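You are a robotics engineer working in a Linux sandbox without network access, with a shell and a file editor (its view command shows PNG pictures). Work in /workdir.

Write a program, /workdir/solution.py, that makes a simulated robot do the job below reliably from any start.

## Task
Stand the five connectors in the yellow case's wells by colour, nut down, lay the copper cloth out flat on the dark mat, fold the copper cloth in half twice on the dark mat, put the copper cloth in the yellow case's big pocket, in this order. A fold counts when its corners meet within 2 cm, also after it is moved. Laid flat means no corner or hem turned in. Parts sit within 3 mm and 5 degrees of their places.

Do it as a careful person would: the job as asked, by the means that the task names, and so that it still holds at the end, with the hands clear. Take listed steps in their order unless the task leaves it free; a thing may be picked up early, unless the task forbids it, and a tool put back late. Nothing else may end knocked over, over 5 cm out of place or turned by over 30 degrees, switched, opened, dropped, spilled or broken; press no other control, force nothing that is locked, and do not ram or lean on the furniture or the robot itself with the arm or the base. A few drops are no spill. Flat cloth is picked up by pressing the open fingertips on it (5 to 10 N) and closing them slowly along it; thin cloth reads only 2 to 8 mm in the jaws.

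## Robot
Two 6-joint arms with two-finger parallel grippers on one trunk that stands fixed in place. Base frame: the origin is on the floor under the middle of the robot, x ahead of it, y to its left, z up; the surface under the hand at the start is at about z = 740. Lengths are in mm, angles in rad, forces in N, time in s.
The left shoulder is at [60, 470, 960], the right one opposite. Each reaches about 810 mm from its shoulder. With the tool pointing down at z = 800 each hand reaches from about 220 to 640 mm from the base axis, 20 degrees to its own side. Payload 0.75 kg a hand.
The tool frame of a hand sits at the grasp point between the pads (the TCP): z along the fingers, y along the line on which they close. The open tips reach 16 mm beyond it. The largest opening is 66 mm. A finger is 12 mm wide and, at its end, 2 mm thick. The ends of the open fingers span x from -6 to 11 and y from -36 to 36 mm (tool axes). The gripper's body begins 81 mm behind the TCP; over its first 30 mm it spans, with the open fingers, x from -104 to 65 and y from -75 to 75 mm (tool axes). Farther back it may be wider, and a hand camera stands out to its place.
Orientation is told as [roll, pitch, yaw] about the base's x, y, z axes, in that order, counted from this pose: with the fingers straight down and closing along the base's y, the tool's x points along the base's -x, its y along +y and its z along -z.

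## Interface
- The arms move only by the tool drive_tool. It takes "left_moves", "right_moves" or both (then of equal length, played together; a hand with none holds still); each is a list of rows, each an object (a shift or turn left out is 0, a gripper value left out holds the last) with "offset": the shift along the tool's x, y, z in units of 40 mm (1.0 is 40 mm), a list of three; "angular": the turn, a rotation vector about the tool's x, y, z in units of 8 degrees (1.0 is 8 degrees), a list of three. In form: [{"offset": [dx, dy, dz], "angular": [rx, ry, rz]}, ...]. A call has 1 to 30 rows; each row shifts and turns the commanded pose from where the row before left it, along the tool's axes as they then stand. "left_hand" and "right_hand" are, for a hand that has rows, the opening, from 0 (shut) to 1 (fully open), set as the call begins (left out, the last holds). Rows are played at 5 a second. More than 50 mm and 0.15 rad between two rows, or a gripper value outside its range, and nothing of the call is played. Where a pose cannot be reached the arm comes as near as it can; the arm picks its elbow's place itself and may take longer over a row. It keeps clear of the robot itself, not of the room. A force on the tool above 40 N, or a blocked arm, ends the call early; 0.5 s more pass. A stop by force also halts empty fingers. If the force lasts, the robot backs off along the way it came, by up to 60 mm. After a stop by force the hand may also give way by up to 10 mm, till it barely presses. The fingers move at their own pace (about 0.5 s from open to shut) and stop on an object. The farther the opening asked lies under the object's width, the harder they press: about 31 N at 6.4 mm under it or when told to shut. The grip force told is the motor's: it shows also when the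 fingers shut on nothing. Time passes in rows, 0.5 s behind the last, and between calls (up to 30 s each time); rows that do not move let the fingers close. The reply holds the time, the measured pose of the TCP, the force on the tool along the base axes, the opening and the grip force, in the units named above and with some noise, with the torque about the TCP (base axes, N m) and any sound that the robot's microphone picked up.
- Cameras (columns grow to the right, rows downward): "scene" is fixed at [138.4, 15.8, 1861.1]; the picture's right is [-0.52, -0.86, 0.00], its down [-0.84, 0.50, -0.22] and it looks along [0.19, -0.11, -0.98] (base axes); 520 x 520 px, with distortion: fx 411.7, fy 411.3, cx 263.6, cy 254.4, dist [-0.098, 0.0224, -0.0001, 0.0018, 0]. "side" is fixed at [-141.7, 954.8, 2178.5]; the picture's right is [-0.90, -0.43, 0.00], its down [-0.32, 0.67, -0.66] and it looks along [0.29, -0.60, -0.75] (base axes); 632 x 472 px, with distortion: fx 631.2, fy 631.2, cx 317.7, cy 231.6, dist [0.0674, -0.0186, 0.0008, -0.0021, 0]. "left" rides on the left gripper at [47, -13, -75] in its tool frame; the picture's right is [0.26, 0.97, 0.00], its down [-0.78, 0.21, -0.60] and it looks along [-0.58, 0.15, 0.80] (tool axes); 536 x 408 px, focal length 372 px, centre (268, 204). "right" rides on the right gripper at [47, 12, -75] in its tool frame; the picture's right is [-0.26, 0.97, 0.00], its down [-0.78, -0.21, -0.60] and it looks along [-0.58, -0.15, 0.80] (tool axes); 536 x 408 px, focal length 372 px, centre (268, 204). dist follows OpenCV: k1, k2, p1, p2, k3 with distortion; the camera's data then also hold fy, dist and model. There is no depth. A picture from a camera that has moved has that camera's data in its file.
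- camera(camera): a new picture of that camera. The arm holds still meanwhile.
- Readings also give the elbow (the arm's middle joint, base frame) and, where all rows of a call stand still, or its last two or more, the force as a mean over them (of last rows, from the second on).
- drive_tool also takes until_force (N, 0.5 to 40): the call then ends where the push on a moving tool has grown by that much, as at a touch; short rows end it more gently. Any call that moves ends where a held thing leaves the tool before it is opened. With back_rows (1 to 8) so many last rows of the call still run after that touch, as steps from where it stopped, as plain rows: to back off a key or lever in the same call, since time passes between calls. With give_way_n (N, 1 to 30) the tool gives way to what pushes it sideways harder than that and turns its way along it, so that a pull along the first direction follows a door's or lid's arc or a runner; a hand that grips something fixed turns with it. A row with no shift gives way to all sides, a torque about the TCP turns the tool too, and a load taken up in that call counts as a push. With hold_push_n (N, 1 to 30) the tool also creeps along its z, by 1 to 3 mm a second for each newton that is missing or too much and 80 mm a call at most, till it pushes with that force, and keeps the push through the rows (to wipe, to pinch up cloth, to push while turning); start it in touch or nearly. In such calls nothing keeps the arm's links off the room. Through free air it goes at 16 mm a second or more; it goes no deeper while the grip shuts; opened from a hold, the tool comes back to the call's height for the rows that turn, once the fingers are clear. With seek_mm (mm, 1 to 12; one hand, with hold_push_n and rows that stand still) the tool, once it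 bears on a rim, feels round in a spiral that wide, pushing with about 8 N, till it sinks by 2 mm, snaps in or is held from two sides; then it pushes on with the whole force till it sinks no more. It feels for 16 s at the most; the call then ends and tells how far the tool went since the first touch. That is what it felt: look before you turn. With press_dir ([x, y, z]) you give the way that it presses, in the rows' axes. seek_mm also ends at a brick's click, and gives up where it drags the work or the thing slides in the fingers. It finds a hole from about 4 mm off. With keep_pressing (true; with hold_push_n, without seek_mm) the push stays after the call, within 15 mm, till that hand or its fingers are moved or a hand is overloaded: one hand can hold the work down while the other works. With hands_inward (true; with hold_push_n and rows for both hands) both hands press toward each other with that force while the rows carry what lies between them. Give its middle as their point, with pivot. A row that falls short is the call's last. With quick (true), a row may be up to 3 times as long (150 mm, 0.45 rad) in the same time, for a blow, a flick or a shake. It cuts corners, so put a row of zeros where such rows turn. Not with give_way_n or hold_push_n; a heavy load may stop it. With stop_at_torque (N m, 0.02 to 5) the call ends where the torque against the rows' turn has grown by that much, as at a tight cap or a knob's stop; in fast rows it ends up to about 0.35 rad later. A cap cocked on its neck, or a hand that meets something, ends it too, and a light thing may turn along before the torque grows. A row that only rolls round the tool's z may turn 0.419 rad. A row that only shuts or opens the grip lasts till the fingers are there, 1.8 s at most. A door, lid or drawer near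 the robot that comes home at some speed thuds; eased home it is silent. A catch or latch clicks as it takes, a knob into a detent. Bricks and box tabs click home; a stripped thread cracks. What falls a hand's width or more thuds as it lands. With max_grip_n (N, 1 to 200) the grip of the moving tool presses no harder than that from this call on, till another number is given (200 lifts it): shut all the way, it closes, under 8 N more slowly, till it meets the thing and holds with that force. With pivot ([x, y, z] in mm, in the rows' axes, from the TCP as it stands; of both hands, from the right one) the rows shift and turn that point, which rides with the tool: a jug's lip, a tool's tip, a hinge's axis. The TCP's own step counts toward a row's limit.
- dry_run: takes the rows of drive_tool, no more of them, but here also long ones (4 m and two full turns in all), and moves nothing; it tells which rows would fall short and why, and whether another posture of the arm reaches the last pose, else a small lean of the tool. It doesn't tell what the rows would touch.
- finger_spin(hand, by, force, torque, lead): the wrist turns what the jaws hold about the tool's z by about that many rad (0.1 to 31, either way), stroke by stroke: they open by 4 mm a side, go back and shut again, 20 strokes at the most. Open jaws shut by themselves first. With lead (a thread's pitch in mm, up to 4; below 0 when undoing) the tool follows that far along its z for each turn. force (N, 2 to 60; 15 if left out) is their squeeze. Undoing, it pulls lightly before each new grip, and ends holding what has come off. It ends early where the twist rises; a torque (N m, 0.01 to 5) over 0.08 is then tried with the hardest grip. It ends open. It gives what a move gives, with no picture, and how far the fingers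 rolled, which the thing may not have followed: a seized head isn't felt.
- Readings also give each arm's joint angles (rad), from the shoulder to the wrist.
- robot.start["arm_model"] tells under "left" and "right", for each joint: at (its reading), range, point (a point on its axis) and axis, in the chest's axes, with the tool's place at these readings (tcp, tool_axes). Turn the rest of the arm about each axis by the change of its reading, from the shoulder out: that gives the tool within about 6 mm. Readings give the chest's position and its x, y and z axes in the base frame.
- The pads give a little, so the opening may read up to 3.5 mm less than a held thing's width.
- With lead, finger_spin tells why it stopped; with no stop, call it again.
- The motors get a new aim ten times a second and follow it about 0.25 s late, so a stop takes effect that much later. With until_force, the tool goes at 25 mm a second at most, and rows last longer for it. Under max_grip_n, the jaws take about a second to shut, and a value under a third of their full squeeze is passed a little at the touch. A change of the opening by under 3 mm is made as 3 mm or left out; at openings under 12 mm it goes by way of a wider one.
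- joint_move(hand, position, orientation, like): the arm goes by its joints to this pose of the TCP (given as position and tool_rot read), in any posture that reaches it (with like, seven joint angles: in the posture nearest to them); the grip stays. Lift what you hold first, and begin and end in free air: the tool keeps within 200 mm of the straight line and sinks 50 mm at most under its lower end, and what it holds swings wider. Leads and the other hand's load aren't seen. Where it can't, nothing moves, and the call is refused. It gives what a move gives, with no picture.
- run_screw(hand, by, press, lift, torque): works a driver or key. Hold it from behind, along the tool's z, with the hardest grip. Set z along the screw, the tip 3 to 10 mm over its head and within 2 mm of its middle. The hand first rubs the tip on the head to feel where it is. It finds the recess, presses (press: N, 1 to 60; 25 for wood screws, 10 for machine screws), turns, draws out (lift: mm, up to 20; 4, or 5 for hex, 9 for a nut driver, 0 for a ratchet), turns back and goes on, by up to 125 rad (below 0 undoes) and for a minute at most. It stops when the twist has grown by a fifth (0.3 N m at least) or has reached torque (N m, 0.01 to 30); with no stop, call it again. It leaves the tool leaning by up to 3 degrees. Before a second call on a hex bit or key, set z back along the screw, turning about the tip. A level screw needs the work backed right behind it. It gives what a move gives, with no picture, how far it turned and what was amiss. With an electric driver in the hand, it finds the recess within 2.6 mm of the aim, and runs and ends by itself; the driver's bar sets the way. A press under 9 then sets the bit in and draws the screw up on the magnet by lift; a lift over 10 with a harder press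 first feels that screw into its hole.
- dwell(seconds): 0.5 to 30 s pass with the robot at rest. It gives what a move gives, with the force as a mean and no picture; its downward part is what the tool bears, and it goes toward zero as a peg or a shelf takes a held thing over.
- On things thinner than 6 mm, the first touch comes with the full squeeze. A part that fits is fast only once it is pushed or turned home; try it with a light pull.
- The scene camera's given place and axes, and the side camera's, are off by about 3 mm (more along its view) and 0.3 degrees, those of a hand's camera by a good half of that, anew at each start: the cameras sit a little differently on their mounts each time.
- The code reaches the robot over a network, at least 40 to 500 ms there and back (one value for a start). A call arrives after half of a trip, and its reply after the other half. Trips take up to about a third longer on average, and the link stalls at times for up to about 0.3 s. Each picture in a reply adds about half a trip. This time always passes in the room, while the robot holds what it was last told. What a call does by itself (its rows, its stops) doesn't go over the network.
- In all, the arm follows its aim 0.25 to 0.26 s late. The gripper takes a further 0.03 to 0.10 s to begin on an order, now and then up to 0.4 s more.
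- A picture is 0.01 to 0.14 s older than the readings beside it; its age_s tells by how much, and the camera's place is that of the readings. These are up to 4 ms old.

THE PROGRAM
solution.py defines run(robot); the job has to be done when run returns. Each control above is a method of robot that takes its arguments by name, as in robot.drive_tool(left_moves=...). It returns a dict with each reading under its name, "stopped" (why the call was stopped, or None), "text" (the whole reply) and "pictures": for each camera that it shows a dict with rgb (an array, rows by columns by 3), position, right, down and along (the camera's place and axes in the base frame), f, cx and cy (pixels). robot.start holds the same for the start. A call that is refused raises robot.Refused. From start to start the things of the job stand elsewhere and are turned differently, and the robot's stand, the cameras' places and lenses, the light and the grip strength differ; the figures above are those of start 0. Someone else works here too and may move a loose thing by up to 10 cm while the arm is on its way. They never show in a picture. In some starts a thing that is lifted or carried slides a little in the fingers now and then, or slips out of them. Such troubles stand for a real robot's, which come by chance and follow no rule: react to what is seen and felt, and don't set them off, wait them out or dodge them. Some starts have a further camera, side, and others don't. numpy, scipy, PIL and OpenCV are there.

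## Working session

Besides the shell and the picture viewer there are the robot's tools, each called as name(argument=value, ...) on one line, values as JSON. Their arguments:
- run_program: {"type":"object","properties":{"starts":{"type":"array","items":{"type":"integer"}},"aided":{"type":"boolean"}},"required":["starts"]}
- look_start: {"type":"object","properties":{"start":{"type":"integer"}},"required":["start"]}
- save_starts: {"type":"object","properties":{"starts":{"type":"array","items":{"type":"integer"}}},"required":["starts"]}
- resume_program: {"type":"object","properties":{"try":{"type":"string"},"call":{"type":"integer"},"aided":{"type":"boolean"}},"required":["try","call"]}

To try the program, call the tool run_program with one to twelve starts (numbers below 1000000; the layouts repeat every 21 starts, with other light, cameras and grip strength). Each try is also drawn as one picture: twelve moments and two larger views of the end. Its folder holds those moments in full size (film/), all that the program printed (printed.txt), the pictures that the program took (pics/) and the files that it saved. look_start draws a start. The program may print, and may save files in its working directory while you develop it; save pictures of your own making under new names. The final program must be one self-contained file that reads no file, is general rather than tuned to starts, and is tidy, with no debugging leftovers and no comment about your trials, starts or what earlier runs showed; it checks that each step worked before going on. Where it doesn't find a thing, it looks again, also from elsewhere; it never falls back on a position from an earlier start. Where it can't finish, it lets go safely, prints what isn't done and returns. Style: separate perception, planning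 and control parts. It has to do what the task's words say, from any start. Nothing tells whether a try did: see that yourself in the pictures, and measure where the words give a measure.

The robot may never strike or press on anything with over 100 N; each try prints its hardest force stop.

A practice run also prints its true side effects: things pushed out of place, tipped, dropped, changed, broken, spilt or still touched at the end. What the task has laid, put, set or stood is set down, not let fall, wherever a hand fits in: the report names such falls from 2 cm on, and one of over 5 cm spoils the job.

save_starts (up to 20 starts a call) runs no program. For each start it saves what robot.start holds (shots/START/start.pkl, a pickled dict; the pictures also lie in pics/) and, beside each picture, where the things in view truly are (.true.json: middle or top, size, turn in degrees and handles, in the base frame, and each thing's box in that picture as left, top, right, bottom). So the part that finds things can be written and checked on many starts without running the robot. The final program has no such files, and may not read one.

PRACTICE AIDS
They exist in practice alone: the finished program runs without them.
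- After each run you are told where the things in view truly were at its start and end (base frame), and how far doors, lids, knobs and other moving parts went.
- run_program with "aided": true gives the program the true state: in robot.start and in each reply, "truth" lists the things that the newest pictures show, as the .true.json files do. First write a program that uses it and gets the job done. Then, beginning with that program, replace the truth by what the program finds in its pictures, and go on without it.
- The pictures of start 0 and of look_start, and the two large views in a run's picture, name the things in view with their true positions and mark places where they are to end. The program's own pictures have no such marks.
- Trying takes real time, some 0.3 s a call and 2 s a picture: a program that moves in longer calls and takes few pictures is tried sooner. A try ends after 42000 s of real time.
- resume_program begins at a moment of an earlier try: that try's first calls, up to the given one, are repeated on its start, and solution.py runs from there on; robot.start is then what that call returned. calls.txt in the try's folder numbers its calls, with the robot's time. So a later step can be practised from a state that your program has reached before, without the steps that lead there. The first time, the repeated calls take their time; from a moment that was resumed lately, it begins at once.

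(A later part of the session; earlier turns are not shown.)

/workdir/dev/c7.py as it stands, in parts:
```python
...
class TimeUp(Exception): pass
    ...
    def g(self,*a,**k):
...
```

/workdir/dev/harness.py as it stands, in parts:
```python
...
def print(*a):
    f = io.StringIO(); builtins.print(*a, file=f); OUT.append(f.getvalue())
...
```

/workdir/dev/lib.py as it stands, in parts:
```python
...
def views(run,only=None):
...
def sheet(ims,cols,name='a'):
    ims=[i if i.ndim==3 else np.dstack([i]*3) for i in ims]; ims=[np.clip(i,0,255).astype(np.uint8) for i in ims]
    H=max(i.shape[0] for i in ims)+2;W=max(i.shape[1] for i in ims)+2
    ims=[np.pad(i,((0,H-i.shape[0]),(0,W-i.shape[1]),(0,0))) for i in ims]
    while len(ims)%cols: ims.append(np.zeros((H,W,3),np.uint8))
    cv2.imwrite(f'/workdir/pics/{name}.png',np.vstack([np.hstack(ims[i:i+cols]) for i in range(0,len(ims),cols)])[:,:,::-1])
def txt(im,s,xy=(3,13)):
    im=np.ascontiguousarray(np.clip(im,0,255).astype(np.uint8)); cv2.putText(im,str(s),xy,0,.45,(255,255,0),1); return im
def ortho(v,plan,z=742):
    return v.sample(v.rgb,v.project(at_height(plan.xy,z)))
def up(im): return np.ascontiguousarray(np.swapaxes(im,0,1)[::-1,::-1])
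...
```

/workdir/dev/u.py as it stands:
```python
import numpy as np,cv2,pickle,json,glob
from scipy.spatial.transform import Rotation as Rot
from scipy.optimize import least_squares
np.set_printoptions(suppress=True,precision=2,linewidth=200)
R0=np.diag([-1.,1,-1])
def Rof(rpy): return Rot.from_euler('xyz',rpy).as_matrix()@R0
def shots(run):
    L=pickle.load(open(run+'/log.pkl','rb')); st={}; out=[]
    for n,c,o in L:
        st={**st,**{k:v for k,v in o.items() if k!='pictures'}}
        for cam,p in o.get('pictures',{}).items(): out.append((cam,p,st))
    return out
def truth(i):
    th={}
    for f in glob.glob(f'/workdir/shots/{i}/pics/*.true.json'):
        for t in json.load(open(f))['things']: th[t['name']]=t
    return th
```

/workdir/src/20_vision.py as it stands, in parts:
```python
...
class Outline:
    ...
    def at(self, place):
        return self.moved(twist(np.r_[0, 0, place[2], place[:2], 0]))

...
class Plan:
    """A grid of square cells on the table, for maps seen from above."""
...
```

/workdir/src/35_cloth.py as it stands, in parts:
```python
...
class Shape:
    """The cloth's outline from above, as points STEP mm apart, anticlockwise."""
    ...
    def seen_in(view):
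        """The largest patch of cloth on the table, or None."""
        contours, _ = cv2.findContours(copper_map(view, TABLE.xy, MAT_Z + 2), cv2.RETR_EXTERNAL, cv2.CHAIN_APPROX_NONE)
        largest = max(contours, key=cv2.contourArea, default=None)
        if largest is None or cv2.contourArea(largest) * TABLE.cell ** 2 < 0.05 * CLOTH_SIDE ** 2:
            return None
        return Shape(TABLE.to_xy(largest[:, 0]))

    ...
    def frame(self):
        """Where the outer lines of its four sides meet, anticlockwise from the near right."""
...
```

```bash
cd /workdir/dev; cat t65.py; python3 t65.py 062; python3 t65.py 061;  python3 t65.py 060
```

```text
import sys,glob,re,json,numpy as np
def C(m):
    r=re.findall(r'\[\[[-\d,\[\]]*\]\]',m); return np.array(json.loads(r[-1])) if r else None
for run in sorted(sum([glob.glob(f'/workdir/runs/{b}_*') for b in sys.argv[1].split(',')],[])):
    L=[l for l in open(run+'/log.txt') if 'text:' not in l]; o=None
    for i,l in enumerate(L):
        if ' SHAPE ' in l: last=l; fr=(L+[''])[i+1]
        if ' HALVE ' in l:
            c=C(last); m=c.mean(0); o=[int(np.argmax((c[:,:2]-m[:2])@d)) for d in ((-1,-1),(1,-1),(1,1),(-1,1))]; c=c[o]
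            out=['flat sides %s z%s'%(np.linalg.norm(np.roll(c,-1,0)[:,:2]-c[:,:2],axis=1).astype(int),c[:,2]-743)]
            S=lambda c:'L%3d%4d%3d R%3d%4d%3d|'%(*(c[o[3]]-c[o[2]]),*(c[o[0]]-c[o[1]]))
            for j,m in enumerate(L[i+1:]):
                if ' touch ' in m:
                    at=np.array(re.findall(r'at\[(-?\d+),(-?\d+)\]',m),float)
                    if len(at)==2: out.append('off%3d%3d'%(at[0,0]-(c[2,0]+c[3,0])/2,at[1,0]-(c[0,0]+c[1,0])/2))
                if ' gaps ' in m: out.append(re.findall(r'gaps (\[.*?\])',m)[0])
                if ' hanging ' in m and C(m) is not None: out.append(S(C(m)))
                if ' SHAPE ' in m: out.append(S(C(m))); out.append(re.findall(r'\]\] (\[.*?\])',L[i+j+2])[0] if 'frame' in L[i+j+2] else ''); break
                if 'SETBACK' in m: break
            print(run[-12:].replace('_start',' ').strip('/'),' '.join(out))
062 108 flat sides [322 318 313 306] z[ 9  6  0 18] off  3  3 [2.9, 2.4] L-20  -7 -3 R-17   5  1| L -1 -10  8 R  1   4 12| [164,321,167,328]
062 109 flat sides [317 314 323 322] z[0 9 0 9] off  0  6 [2.1, 2.0] L-24   0  2 R -3 -10 -8| L  0   1 11 R-23 -15 -7| [166,322,167,332]
062 110 flat sides [317 314 324 320] z[ 3 10  4  3] off  0  0 [2.2, 2.2] L-17  -3 -3 R-28 -10 -2| L -2  -3  3 R -5  -2  3| [172,320,166,329]
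062 111 flat sides [326 314 316 322] z[ 0  8 10  1] off  6  1 [2.0, 2.0] L-17   6 -3 R-18  -3  2| L -4   0  3 R -2   0  1| [163,326,166,328]
062 112 flat sides [320 316 315 313] z[ 0 11  0  0] off  5  7 [8.7, 2.2] L -3  -1  5 R-15  -6 -4| L -2  -2  0 R -4  -1  4| [166,324,160,330]
062 113 flat sides [307 316 317 310] z[16  1  0 12] off  0 -2 [2.6, 2.0] L-21   6 -5 R-23  16 14| L-15  15  5 R 11  16 18| [164,325,168,332]
062 114 flat sides [320 317 316 314] z[ 0  0 11 11] off  2  1 [2.2, 1.9] L-27  -1  0 R -8   3  0| L -4  -3 24 R -2   2  0| [167,326,169,328]
062 115 flat sides [321 306 309 316] z[11  4 19 12] off  0 -2 [2.2, 1.9] L-27   7-10 R-20   1 -1| L -5  -1 11 R -3   3 13| [167,324,169,330]
062 116 flat sides [309 305 319 304] z[ 9 11  1 10] off -2  3 [2.2, 2.1] L-24 -18  7 R-16 -19 -8| L -3 -12 10 R-10 -11  5| [169,321,167,331]
062 118 flat sides [320 319 324 311] z[4 0 0 1] off -6 -8 [2.2, 2.2] L -9   5 -1 R -2  11  5| L -3   1  2 R  2  13  9| [169,326,171,330]
062 119 flat sides [319 316 313 318] z[16  0  5  4] off  3  0 [2.0, 2.0] L -6   8 -5 R-13   6  4| L-14  11 -1 R  2   6 17| [167,318,171,331]
061 100 flat sides [321 319 323 316] z[12  0  0  4] off -1  2 [1.8, 2.2] L-13  -7  2 R-10  -5 -4| L -6  -7  6 R -4  -2 12| [168,324,168,329]
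061 101 flat sides [320 317 321 312] z[ 0  0  0 10] off  0  4 [1.9, 9.7] L-33 -10  5 R  0  -7  2| L  1  -9 11 R -2  -4  2| [162,322,167,334]
061 102 flat sides [310 307 318 315] z[ 8  4  0 16] off -5  5 [2.1, 2.0] L-16   0  3 R-12  -5-10| L  2   0 17 R-20  -1  8| [166,325,166,332]
061 103 flat sides [312 317 313 310] z[ 0  0  2 10] off  0  2 [1.9, 2.1] L-18 -14 10 R -4 -14 -9| L  6 -14 12 R-31 -20  2| [168,318,168,333]
061 104 flat sides [312 323 317 306] z[11  0  0  7] off  3 -4 [2.4, 1.9] L -2   2 -1 R-17  13  9| L -3   3  2 R  3  14 10| [166,320,168,331]
061 105 flat sides [320 320 321 314] z[0 5 5 9] off  4  3 [2.0, 2.0] L-19  -9  3 R-18  -5  0| L -1  -8 12 R -3  -3  3| [166,323,164,330]
061 106 flat sides [317 305 303 321] z[7 7 0 0] off  9  0 [2.3, 2.3] L  0   7-14 R-19  -2  0| L-20  12  6 R  1  -3 12| [166,324,166,333]
061 107 flat sides [319 320 325 317] z[0 0 3 3] off  2  0 [2.2, 2.0] L-31  -6  2 R -9  -2 -2| L -6  -2  4 R -5  -2  0| [167,319,167,332]
061 96 flat sides [319 317 318 317] z[3 0 5 0] off -6  0 [2.4, 2.0] L-19  -7 -1 R -7 -14 -8| L -2  -7  0 R -7  -5  5| [167,321,164,332]
061 97 flat sides [312 308 317 315] z[ 0 20  3  0] off -3 -1 [2.1, 2.1] L-12  -8  3 R-37 -25-14| L  0  -7  2 R -3  -5  0| [167,324,166,333]
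061 98 flat sides [322 321 327 314] z[0 0 0 0] off -3 -1 [2.2, 1.9] L -7  -8 -1 R -2  -9 -3| L -3  -7  1 R -5  -3  1| [169,321,168,333]
061 99 flat sides [321 317 322 321] z[2 7 2 8] off  4  4 [2.4, 2.1] L-29  -6 -1 R-13 -10 -1| L -6  -4  9 R -3  -5  1| [169,322,171,334]
060 84 flat sides [320 317 322 317] z[6 0 0 0] off -2  3 [2.4, 2.4] L  3  -9  4 R-12 -13 -5| L -2 -11 -1 R -8  -6  3| [170,323,165,334]
060 85 flat sides [318 310 316 315] z[ 3 12  5  8] off  2  4 [8.7, 2.2] L-40 -12  4 R-24 -19 -2| L  5  -8 13 R -2  -8  6| [168,323,165,336]
060 86 flat sides [315 309 306 305] z[ 0 25  4  0] off -5  1 [1.6, 2.2] L -8  -4  2 R-34  -9 -8| L -4   0  0 R -3   1  2| [167,321,169,331]
060 87 flat sides [321 322 321 316] z[ 0 10  0  6] off  3  3 [2.0, 2.4] L -2   5  1 R-14   1 -4| L -3   2  2 R -5   2  0| [168,319,168,333]
060 89 flat sides [320 315 324 316] z[2 0 2 0] off -1 -3 [2.2, 2.2] L -5  -7  3 R -4 -13 -4| L -4  -6  0 R -5  -4  3| [168,325,166,332]
060 90 flat sides [318 318 322 317] z[8 0 3 9] off -4 -1 [2.6, 2.2] L -9  -5  1 R -4  -5 -2| L -2  -6  6 R -3  -4  3| [169,324,166,332]
060 92 flat sides [315 318 323 319] z[ 9  6  5 11] off  5  5 [2.4, 1.8] L-37 -13 12 R-25  -8 -6| L -2  -5 13 R -7  -5  1| [168,318,167,332]
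060 93 flat sides [321 317 324 316] z[0 0 1 7] off -1  3 [2.2, 2.0] L-26  -5  1 R-10  -5 -1| L -3  -6  9 R -5  -4  1| [169,321,167,333]
060 94 flat sides [311 308 325 317] z[4 0 2 6] off -2  4 [2.2, 2.2] L-23  -7  1 R -3  -5 -4| L -3  -2  5 R -7   3  1| [169,325,164,329]
060 95 flat sides [323 312 323 314] z[6 3 0 6] off  5 -1 [8.5, 1.8] L-31 -16  0 R-23 -12 -1| L-12 -12  8 R -3 -11  2| [167,321,165,337]
```

```bash
cd /workdir/runs; for d in 062_start*; do tail -1 $d/printed.txt | cut -c1-260; done; grep -h STACK 062_start*/log.txt | cut -c1-150
```

```text
r7/0.62: 17 O D 45 S 48 L 95 A L 100 B 100 F1 50 (13) F2 28 (144) G 17 O D 25 TIME t670
r15/0.62: 24 O D 40 S 46 L 99 A L 96 A L 99 B 100 F1 49 (28) F2 26 (27) FQ g4 26 (32) e30 Dt 27 (24) e24 Dt 27 (29) e42 G ! 20 TIME t641
r7/0.85: 19 O D 39 S 49 L 99 F1 50 (6) F2 26 (13) FQ g4 27 (12) e15 Dt 26 (9) e4 W g7 26 (6) e4 END1 t502| t502
r15/0.62: 21 O D 43 D 44 S 62 L 98 B 100 A L 99 F1 52 (5) F2 27 (15) FQ g9 27 (29) e29 Dt 28 (41) e20 Dt 27 (58) e17 G ! 28 O D 48 TIME t649
r15/0.85: 19 O D 28 D ! 19 O D 33 D 59 S 54 L 98 B 100 A L 98 F1 50 (6) F2 27 (28) FQ g4 27 (26) e26 TIME t658
r7/0.85: 20 O D 31 S 38 L 84 A L 100 F1 51 (26) F2 27 (33) FQ g7 26 (25) e17 Dt 27 (35) e11 Dt 27 (45) e24 G ! 27 O D 47 D 44 S 44 L 79 A TIME t655
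r15/0.85: 23 O D 40 S 43 L 99 B 100 A L 100 F1 50 (25) F2 25 (23) FQ g2 26 (37) e38 Dt 26 (27) e29 Dt 27 (39) e23 G ! 27 O D 34 D 47 S 42 TIME t687
r15/0.85: 21 O D ! 24 O D 35 S 48 L 94 B 93 A L 99 B 100 F1 50 (14) F2 25 (24) FQ g5 25 (18) e15 TIME t661
r15/0.85: 22 O D 45 S 44 L 97 F1 50 (16) F2 t 27 (19) FQ g4 27 (19) e23 Dt 26 (18) e10 W g4 27 (20) e10 END1 t456| G 19 O D 45 D 33 D 39 TIME t686
r15/0.62: 21 O D 38 D 48 D 42 S 43 L 77 A L 78 A L 100 B 99 A L 97 A L 99 B 100 A TIME t654
r7/0.85: 22 O D 31 S 44 L 96 A L 100 F1 50 (16) F2 26 (17) FQ g5 26 (14) e7 W g4 27 (9) e4 END1 t505| t505
r15/0.62: 19 O D 44 S 43 L 98 B 98 A L 98 B 99 F1 51 (18) F2 26 (21) FQ g2 27 (21) e23 Dt 26 (33) e8 G ! 26 O D 32 D 41 TIME t682
   [337] STACK 30.2 offset [-21,21] top [400,-71] [22,-9,-4] [22,6,9] [27,-10,15] bottom [374,-48,749] 3d 32
   [352] STACK 23.7 offset [-10,4] top [392,-43] [15,-3,-1] [10,20,5] [12,10,15] bottom [374,-48,746] 3d 24
   [367] STACK 42.1 offset [-15,-14] top [390,-27] [9,7,0] [3,28,7] [5,19,16] bottom [374,-48,744] 3d 29
   [216] STACK 15.4 offset [-10,-6] top [343,-50] [3,7,1] [8,9,2] [8,6,5] bottom [335,-56,743] 3d 12
   [231] STACK 4.2 offset [3,-1] top [326,-52] [-4,6,2] [-4,7,4] [-5,4,5] bottom [335,-56,743] 3d 9
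   [257] STACK 3.5 offset [2,2] top [384,-313] [-1,4,2] [-1,5,3] [-1,1,5] bottom [389,-312,745] 3d 6
   [296] STACK 29.2 offset [8,28] top [319,-62] [3,11,0] [2,14,0] [-7,-13,6] bottom [324,-48,743] 3d 29
   [311] STACK 20.0 offset [9,17] top [328,-26] [11,27,-2] [12,39,-2] [2,22,4] bottom [324,-48,745] 3d 41
   [326] STACK 16.8 offset [6,4] top [335,-5] [11,30,-3] [20,54,-3] [10,43,2] bottom [324,-48,746] 3d 58
   [371] STACK 25.8 offset [-12,-5] top [376,-87] [7,2,10] [20,14,2] [23,12,4] bottom [353,-97,743] 3d 26
   [243] STACK 16.7 offset [-4,16] top [339,-54] [-14,20,0] [0,7,12] [-14,11,17] bottom [347,-59,743] 3d 25
   [257] STACK 11.4 offset [-2,11] top [335,-38] [-15,31,0] [-4,23,9] [-16,26,18] bottom [347,-59,743] 3d 35
   [271] STACK 24.0 offset [10,5] top [327,-29] [-16,31,0] [-9,34,8] [-19,36,18] bottom [347,-59,743] 3d 45
   [291] STACK 37.6 offset [2,35] top [339,-59] [2,4,1] [-1,-1,1] [-5,-30,13] bottom [343,-26,743] 3d 37
   [307] STACK 28.9 offset [8,26] top [336,-36] [3,16,0] [1,15,0] [-7,-3,16] bottom [344,-26,743] 3d 27
   [322] STACK 22.8 offset [7,21] top [348,-9] [11,26,-1] [12,37,-1] [4,23,14] bottom [344,-26,744] 3d 39
   [326] STACK 14.7 offset [-13,6] top [340,-71] [0,7,4] [3,-8,3] [9,1,16] bottom [333,-69,743] 3d 18
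   [234] STACK 23.1 offset [-18,-1] top [347,-61] [-4,-4,9] [4,4,7] [8,-9,15] bottom [333,-53,744] 3d 19
   [249] STACK 9.5 offset [-6,7] top [327,-61] [-11,-3,3] [-13,2,6] [-10,-8,13] bottom [333,-53,743] 3d 18
   [275] STACK 10.2 offset [-7,7] top [394,-326] [-5,1,6] [-7,2,8] [-4,-12,15] bottom [394,-316,745] 3d 20
   [262] STACK 7.3 offset [-3,6] top [329,-54] [1,9,0] [8,10,5] [4,4,5] bottom [330,-58,744] 3d 14
   [289] STACK 4.1 offset [-3,3] top [382,-320] [-1,3,2] [6,3,6] [3,0,5] bottom [384,-320,746] 3d 9
   [296] STACK 23.1 offset [7,21] top [322,-75] [4,21,0] [6,15,12] [-4,3,7] bottom [325,-77,743] 3d 21
   [311] STACK 7.6 offset [4,6] top [327,-52] [7,28,0] [8,31,9] [2,23,5] bottom [325,-77,743] 3d 33
```

```bash
cd /workdir/dev; cat > t69.py <<'E'
import sys,glob,re,json,numpy as np
def C(m):
    r=re.findall(r'\[\[[-\d,\[\]]*\]\]',m); return np.array(json.loads(r[-1])) if r else None
rows=[]
for run in sorted(sum([glob.glob(f'/workdir/runs/{b}_*') for b in sys.argv[1].split(',')],[])):
    L=[l for l in open(run+'/log.txt') if 'text:' not in l]; o=None; n=0
    for i,l in enumerate(L):
        if ' OPEN_OUT' in l: n=0
        if ' LAY_AGAIN' in l: n+=1
        if ' SHAPE ' in l: last=l; fr=(L+[''])[i+1]
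        if ' HALVE ' in l:
            c=C(last); m=c.mean(0); o=[int(np.argmax((c[:,:2]-m[:2])@d)) for d in ((-1,-1),(1,-1),(1,1),(-1,1))]; c=c[o]
            F=np.array(json.loads(re.findall(r'frame (\[\[.*?\]\])',fr)[0]),float); N=np.linalg.norm
            dt=N(c[0]-c[2])-N(c[1]-c[3]); df=N(F[0]-F[2])-N(F[1]-F[3]); at=None;h=None
            for j,m in enumerate(L[i+1:]):
                if ' touch ' in m: at=np.array(re.findall(r'at\[(-?\d+),(-?\d+)\]',m),float)
                if ' gaps ' in m: g=np.array(re.findall(r'\[(-?\d+),(-?\d+),-?\d+\]\[',m),float)
                if ' hanging ' in m and C(m) is not None: h=C(m)[o]
                if ' SHAPE ' in m:
                    e=C(m)[o]; y=lambda e:((e[3]-e[2])[1]+(e[0]-e[1])[1])/2
                    if len(at)==2 and h is not None:
                        ax=c[2]+c[3]-c[0]-c[1]; sk=(at[0]-at[1])[0]-ax[0]/2; ask=np.degrees(np.arctan2(-ax[0],ax[1]))
                        rows.append((n,dt,df,sk,ask,y(h),y(e))); print(run[-12:],o,'n%d diag true %3.0f frame %3.0f skew %3.0f askew %4.1f | hang %3.0f laid %3.0f'%rows[-1])
                    break
                if 'SETBACK' in m: break
R=np.array(rows); print(np.corrcoef(R.T)[-2:].round(2))
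E
python3 t69.py 058,059,060,061,062
```

```text
/059_start72 [0, 1, 2, 3] n0 diag true  14 frame  14 skew   0 askew -0.5 | hang  -9 laid  -7
/059_start73 [2, 1, 0, 3] n0 diag true   2 frame   7 skew  -1 askew -0.9 | hang  -1 laid  -4
/059_start74 [1, 0, 3, 2] n1 diag true   1 frame  18 skew   6 askew -0.9 | hang  -0 laid  -2
/059_start76 [0, 1, 2, 3] n2 diag true   8 frame   5 skew   2 askew  1.0 | hang  -6 laid  -2
/059_start77 [0, 1, 2, 3] n0 diag true  17 frame  14 skew  -2 askew -1.8 | hang -10 laid  -6
/059_start77 [3, 0, 1, 2] n1 diag true -18 frame -13 skew   0 askew  1.5 | hang   8 laid   6
/059_start80 [0, 1, 2, 3] n0 diag true  -3 frame   9 skew   4 askew -0.5 | hang  -4 laid  -4
/059_start81 [3, 0, 1, 2] n0 diag true -11 frame  -4 skew   4 askew  1.0 | hang   5 laid   5
/059_start82 [0, 1, 2, 3] n2 diag true  -2 frame  -7 skew   2 askew  0.7 | hang  -6 laid  -2
/059_start83 [0, 1, 2, 3] n0 diag true  20 frame   9 skew  -3 askew -0.2 | hang -10 laid  -7
/060_start84 [0, 3, 2, 1] n0 diag true  23 frame   7 skew  -5 askew -2.2 | hang -11 laid  -8
/060_start85 [0, 1, 2, 3] n0 diag true  25 frame  17 skew  -2 askew  0.0 | hang -16 laid  -8
/060_start86 [0, 1, 2, 3] n0 diag true  20 frame  -6 skew  -6 askew  0.8 | hang  -6 laid   0
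/060_start87 [3, 2, 1, 0] n1 diag true  -0 frame  -7 skew   0 askew  0.7 | hang   3 laid   2
/060_start89 [0, 1, 2, 3] n2 diag true  14 frame  10 skew   2 askew  1.8 | hang -10 laid  -5
/060_start90 [2, 3, 0, 1] n0 diag true  11 frame  10 skew  -3 askew -2.0 | hang  -5 laid  -5
/060_start92 [0, 1, 2, 3] n0 diag true  16 frame  13 skew   0 askew  0.2 | hang -10 laid  -5
/060_start93 [0, 1, 2, 3] n0 diag true  13 frame  11 skew  -4 askew -1.0 | hang  -5 laid  -5
/060_start94 [0, 1, 2, 3] n0 diag true  18 frame  -3 skew  -7 askew -0.9 | hang  -6 laid   0
/060_start95 [0, 1, 2, 3] n0 diag true  18 frame  21 skew   7 askew  0.0 | hang -14 laid -12
061_start100 [2, 1, 0, 3] n0 diag true  10 frame  12 skew  -4 askew -2.9 | hang  -6 laid  -4
061_start101 [0, 1, 2, 3] n0 diag true  14 frame   9 skew  -4 askew -0.5 | hang  -8 laid  -6
061_start102 [0, 1, 2, 3] n2 diag true   7 frame -16 skew -10 askew -1.7 | hang  -2 laid  -0
061_start103 [2, 1, 0, 3] n2 diag true  31 frame   7 skew  -2 askew -0.8 | hang -14 laid -17
061_start104 [1, 0, 3, 2] n1 diag true -21 frame  -9 skew   8 askew  3.5 | hang   8 laid   8
061_start105 [0, 3, 2, 1] n0 diag true  15 frame   6 skew   1 askew  2.5 | hang  -7 laid  -6
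061_start106 [1, 0, 3, 2] n0 diag true -13 frame  16 skew   9 askew  0.4 | hang   2 laid   4
061_start107 [0, 1, 2, 3] n0 diag true   8 frame  11 skew   2 askew -1.1 | hang  -4 laid  -2
/061_start96 [0, 1, 2, 3] n0 diag true  25 frame   9 skew  -6 askew -1.0 | hang -10 laid  -6
/061_start97 [0, 1, 2, 3] n0 diag true  31 frame  14 skew  -2 askew -0.5 | hang -16 laid  -6
/061_start98 [0, 1, 2, 3] n2 diag true  15 frame   8 skew  -2 askew  0.1 | hang  -8 laid  -5
/061_start99 [0, 1, 2, 3] n0 diag true  12 frame  11 skew  -0 askew -0.4 | hang  -8 laid  -4
062_start108 [3, 0, 1, 2] n1 diag true  -1 frame  -6 skew   0 askew  0.5 | hang  -1 laid  -3
062_start109 [0, 1, 2, 3] n2 diag true  10 frame  -7 skew  -6 askew -1.6 | hang  -5 laid  -7
062_start110 [0, 1, 2, 3] n0 diag true  12 frame   9 skew  -0 askew -1.0 | hang  -6 laid  -2
062_start111 [1, 2, 3, 0] n1 diag true -10 frame  -4 skew   5 askew  0.0 | hang   2 laid   0
062_start112 [0, 3, 2, 1] n1 diag true  14 frame   7 skew  -2 askew  0.6 | hang  -4 laid  -2
062_start113 [1, 0, 3, 2] n1 diag true -27 frame  -8 skew   3 askew  0.4 | hang  11 laid  16
062_start114 [1, 0, 3, 2] n1 diag true  -9 frame  -2 skew   1 askew -1.6 | hang   1 laid  -0
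062_start115 [1, 0, 3, 2] n1 diag true -16 frame  -6 skew   2 askew  0.9 | hang   4 laid   1
062_start116 [0, 1, 2, 3] n0 diag true  36 frame  14 skew  -6 askew -3.6 | hang -18 laid -12
062_start118 [1, 0, 3, 2] n1 diag true -19 frame  -3 skew   2 askew -1.1 | hang   8 laid   7
062_start119 [1, 0, 3, 2] n1 diag true -18 frame   6 skew   3 askew -0.2 | hang   7 laid   8
[[ 0.25 -0.95 -0.64  0.46  0.36  1.    0.9 ]
 [ 0.15 -0.86 -0.58  0.41  0.41  0.9   1.  ]]
```

```bash
cd /workdir/dev; cat > t70.py <<'E'
import sys,glob,re,json,numpy as np
def C(m):
    r=re.findall(r'\[\[[-\d,\[\]]*\]\]',m); return np.array(json.loads(r[-1])) if r else None
N=np.linalg.norm; rows={0:[],1:[],2:[]}
for run in sorted(sum([glob.glob(f'/workdir/runs/{b}_*') for b in sys.argv[1].split(',')],[])):
    L=[l for l in open(run+'/log.txt') if 'text:' not in l]; n=0; fresh=False
    for i,l in enumerate(L):
        if ' OPEN_OUT' in l: n=0
        if ' LAY_AGAIN' in l: n+=1
        if ' LAY_BY_EDGE' in l: fresh=True
        if ' SHAPE ' in l and fresh:
            fresh=False
            if float(re.findall(r'/([\d.]+)',l)[0])<.96: continue
            c=C(l); m=c.mean(0); o=[int(np.argmax((c[:,:2]-m[:2])@d)) for d in ((-1,-1),(1,-1),(1,1),(-1,1))]; c=c[o]
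            F=np.array(json.loads(re.findall(r'frame (\[\[.*?\]\])',L[i+1])[0]),float)
            r=[N(c[0]-c[2]),N(c[1]-c[3]),N(F[0]-F[2])-7,N(F[1]-F[3])-7,*N(np.roll(c,-1,0)-c,axis=1),*(c[:,2]-743)]
            rows[min(n,2)].append(r)
for n,R in rows.items():
    R=np.array(R); print(n,len(R)); print('  med',np.median(R,0).round()); print('  q10',np.quantile(R,.1,axis=0).round()); print('  q90',np.quantile(R,.9,axis=0).round())
E
python3 t70.py 058,059,060,061,062; ls /workdir/runs/062_start116/film /workdir/runs/062_start116 | head -30; grep -v 'text:' /workdir/runs/062_start116/log.txt | head -30 | cut -c1-200
```

```text
0 47
  med [457. 442. 457. 447. 318. 317. 321. 314.   4.   5.   2.   3.]
  q10 [443. 421. 453. 442. 310. 308. 314. 304.   0.   0.   0.   0.]
  q90 [460. 451. 460. 450. 322. 323. 324. 319.  10.  15.   5.   9.]
1 29
  med [434. 454. 450. 456. 310. 316. 316. 307.  11.   1.   0.   6.]
  q10 [405. 441. 445. 448. 296. 309. 306. 297.   0.   0.   0.   0.]
  q90 [448. 460. 455. 460. 324. 324. 321. 316.  17.  10.  18.  13.]
2 16
  med [458. 432. 455. 452. 314. 315. 313. 311.   0.   2.   0.  10.]
  q10 [438. 416. 445. 448. 305. 307. 308. 293.   0.   0.   0.   0.]
  q90 [459. 450. 458. 456. 321. 323. 326. 315.  12.  12.   4.  15.]
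/workdir/runs/062_start116:
calls.txt
film
film.png
log.pkl
log.txt
pics
printed.txt
solution.py

/workdir/runs/062_start116/film:
00_0s.png
01_42s.png
02_76s.png
03_123s.png
04_192s.png
05_262s.png
06_348s.png
07_416s.png
08_460s.png
09_564s.png
10_614s.png
11_686s.png
mat [428.46 -32.17  -0.  ] case [ 432.19 -377.08   -0.  ]
[40] SHAPE 0.204/0.22 true [[527,341,746],[482,265,741],[417,141,743],[543,295,741]]
[40] OPEN_OUT t=70 
   located l[-1,1] rise 0
   [53] touch 38 l miss[-1,1,0] at[427,144] yaw -70 lean 2
   [55] gaps [1.8] at ['[441,147,1][1,1]'] 
   took {l:Tip([416,138],-159,f7)}
[55] DRAW_OUT t=89 [484,230] 340
[59] SHAPE 0.447/0.45 true [[244,-43,743],[385,82,762],[338,383,789],[368,130,743]]
   located r[-2,2] rise 2
   [72] touch 38 r miss[-1,0,-1] at[243,-32] yaw -19 lean 4
   [74] gaps [1.4] at ['[249,-13,0][-3,2]'] 
   took {r:Tip([243,-44],-109,f13)}
[74] LAY_TRIANGLE t=122
[83] SHAPE 0.445/0.44 true [[528,-164,777],[382,26,743],[573,238,755],[343,44,753]]
   located l[-2,-7] rise 0
   [95] touch 38 l miss[0,-2,1] at[354,34] yaw -101 lean 2
   [97] gaps [2.2] at ['[368,30,1][1,0]'] 
   took {l:Tip([342,39],169,f5)}
[97] LAY_BY_EDGE t=161
[108] SHAPE 1.010/0.97 true [[257,-160,752],[566,-154,754],[590,151,744],[271,144,753]]
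      frame [[257,-166],[576,-169],[595,152],[265,156]] [318,321,330,321] ['Tip([275,147],137,f13)', 'Tip([568,-160],-49,f11)']
   [111] BLUNT 1.6 [595,152] short 4 z 1 sides [306,319]
   [111] BLUNT 6.9 [576,-169] short 17 z 11 sides [306,309]
   [115] BLUNT 7.1 [265,156] short 13 z 10 sides [304,319]
   [115] BLUNT 2.7 [257,-166] short 4 z 9 sides [304,309]
   order [0, 1, 2, 3]
[115] HALVE t=204 
   [118] hems l[0,-1] r[0,0] [[257,-160,752],[566,-154,754],[590,151,744],[271,144,753]]
   [126] touch 42 l miss[-1,0,0] at[428,143] yaw -92 lean 0 r miss[-2,-1,-1] at[415,-158] yaw 88 lean 0
```

```bash
cd /workdir/dev; cat > t71.py <<'E'
from lib import *
import re
ims=[]
for s in sys.argv[1:]:
    run='062_start'+s; L=open('/workdir/runs/'+run+'/log.txt').read()
    calls=[int(c) for c in re.findall(r'\[(\d+)\] BLUNT',L)][:4]
    V=views(run,lambda d:calls[0]-4<=d['call']<=calls[3])
    sc=[v for v in V if v.camera=='scene'][-1]; F=Shape.seen_in(sc).frame(); m=F.mean(0)
    im=up(ortho(sc,Plan(m-190,m+190,1.3))); g=im.mean(-1); mu=np.median(g[100:200,100:200]); ims.append(txt((g-mu)*6+140,s))
    for v in V:
        if v.camera!='scene': ims.append(cv2.resize(np.clip(v.rgb*1.3,0,255).astype(np.uint8),None,fx=.65,fy=.65,interpolation=cv2.INTER_AREA))
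sheet(ims,5)
E
python3 t71.py 116 110 119 114
```

```text
(no output)
```

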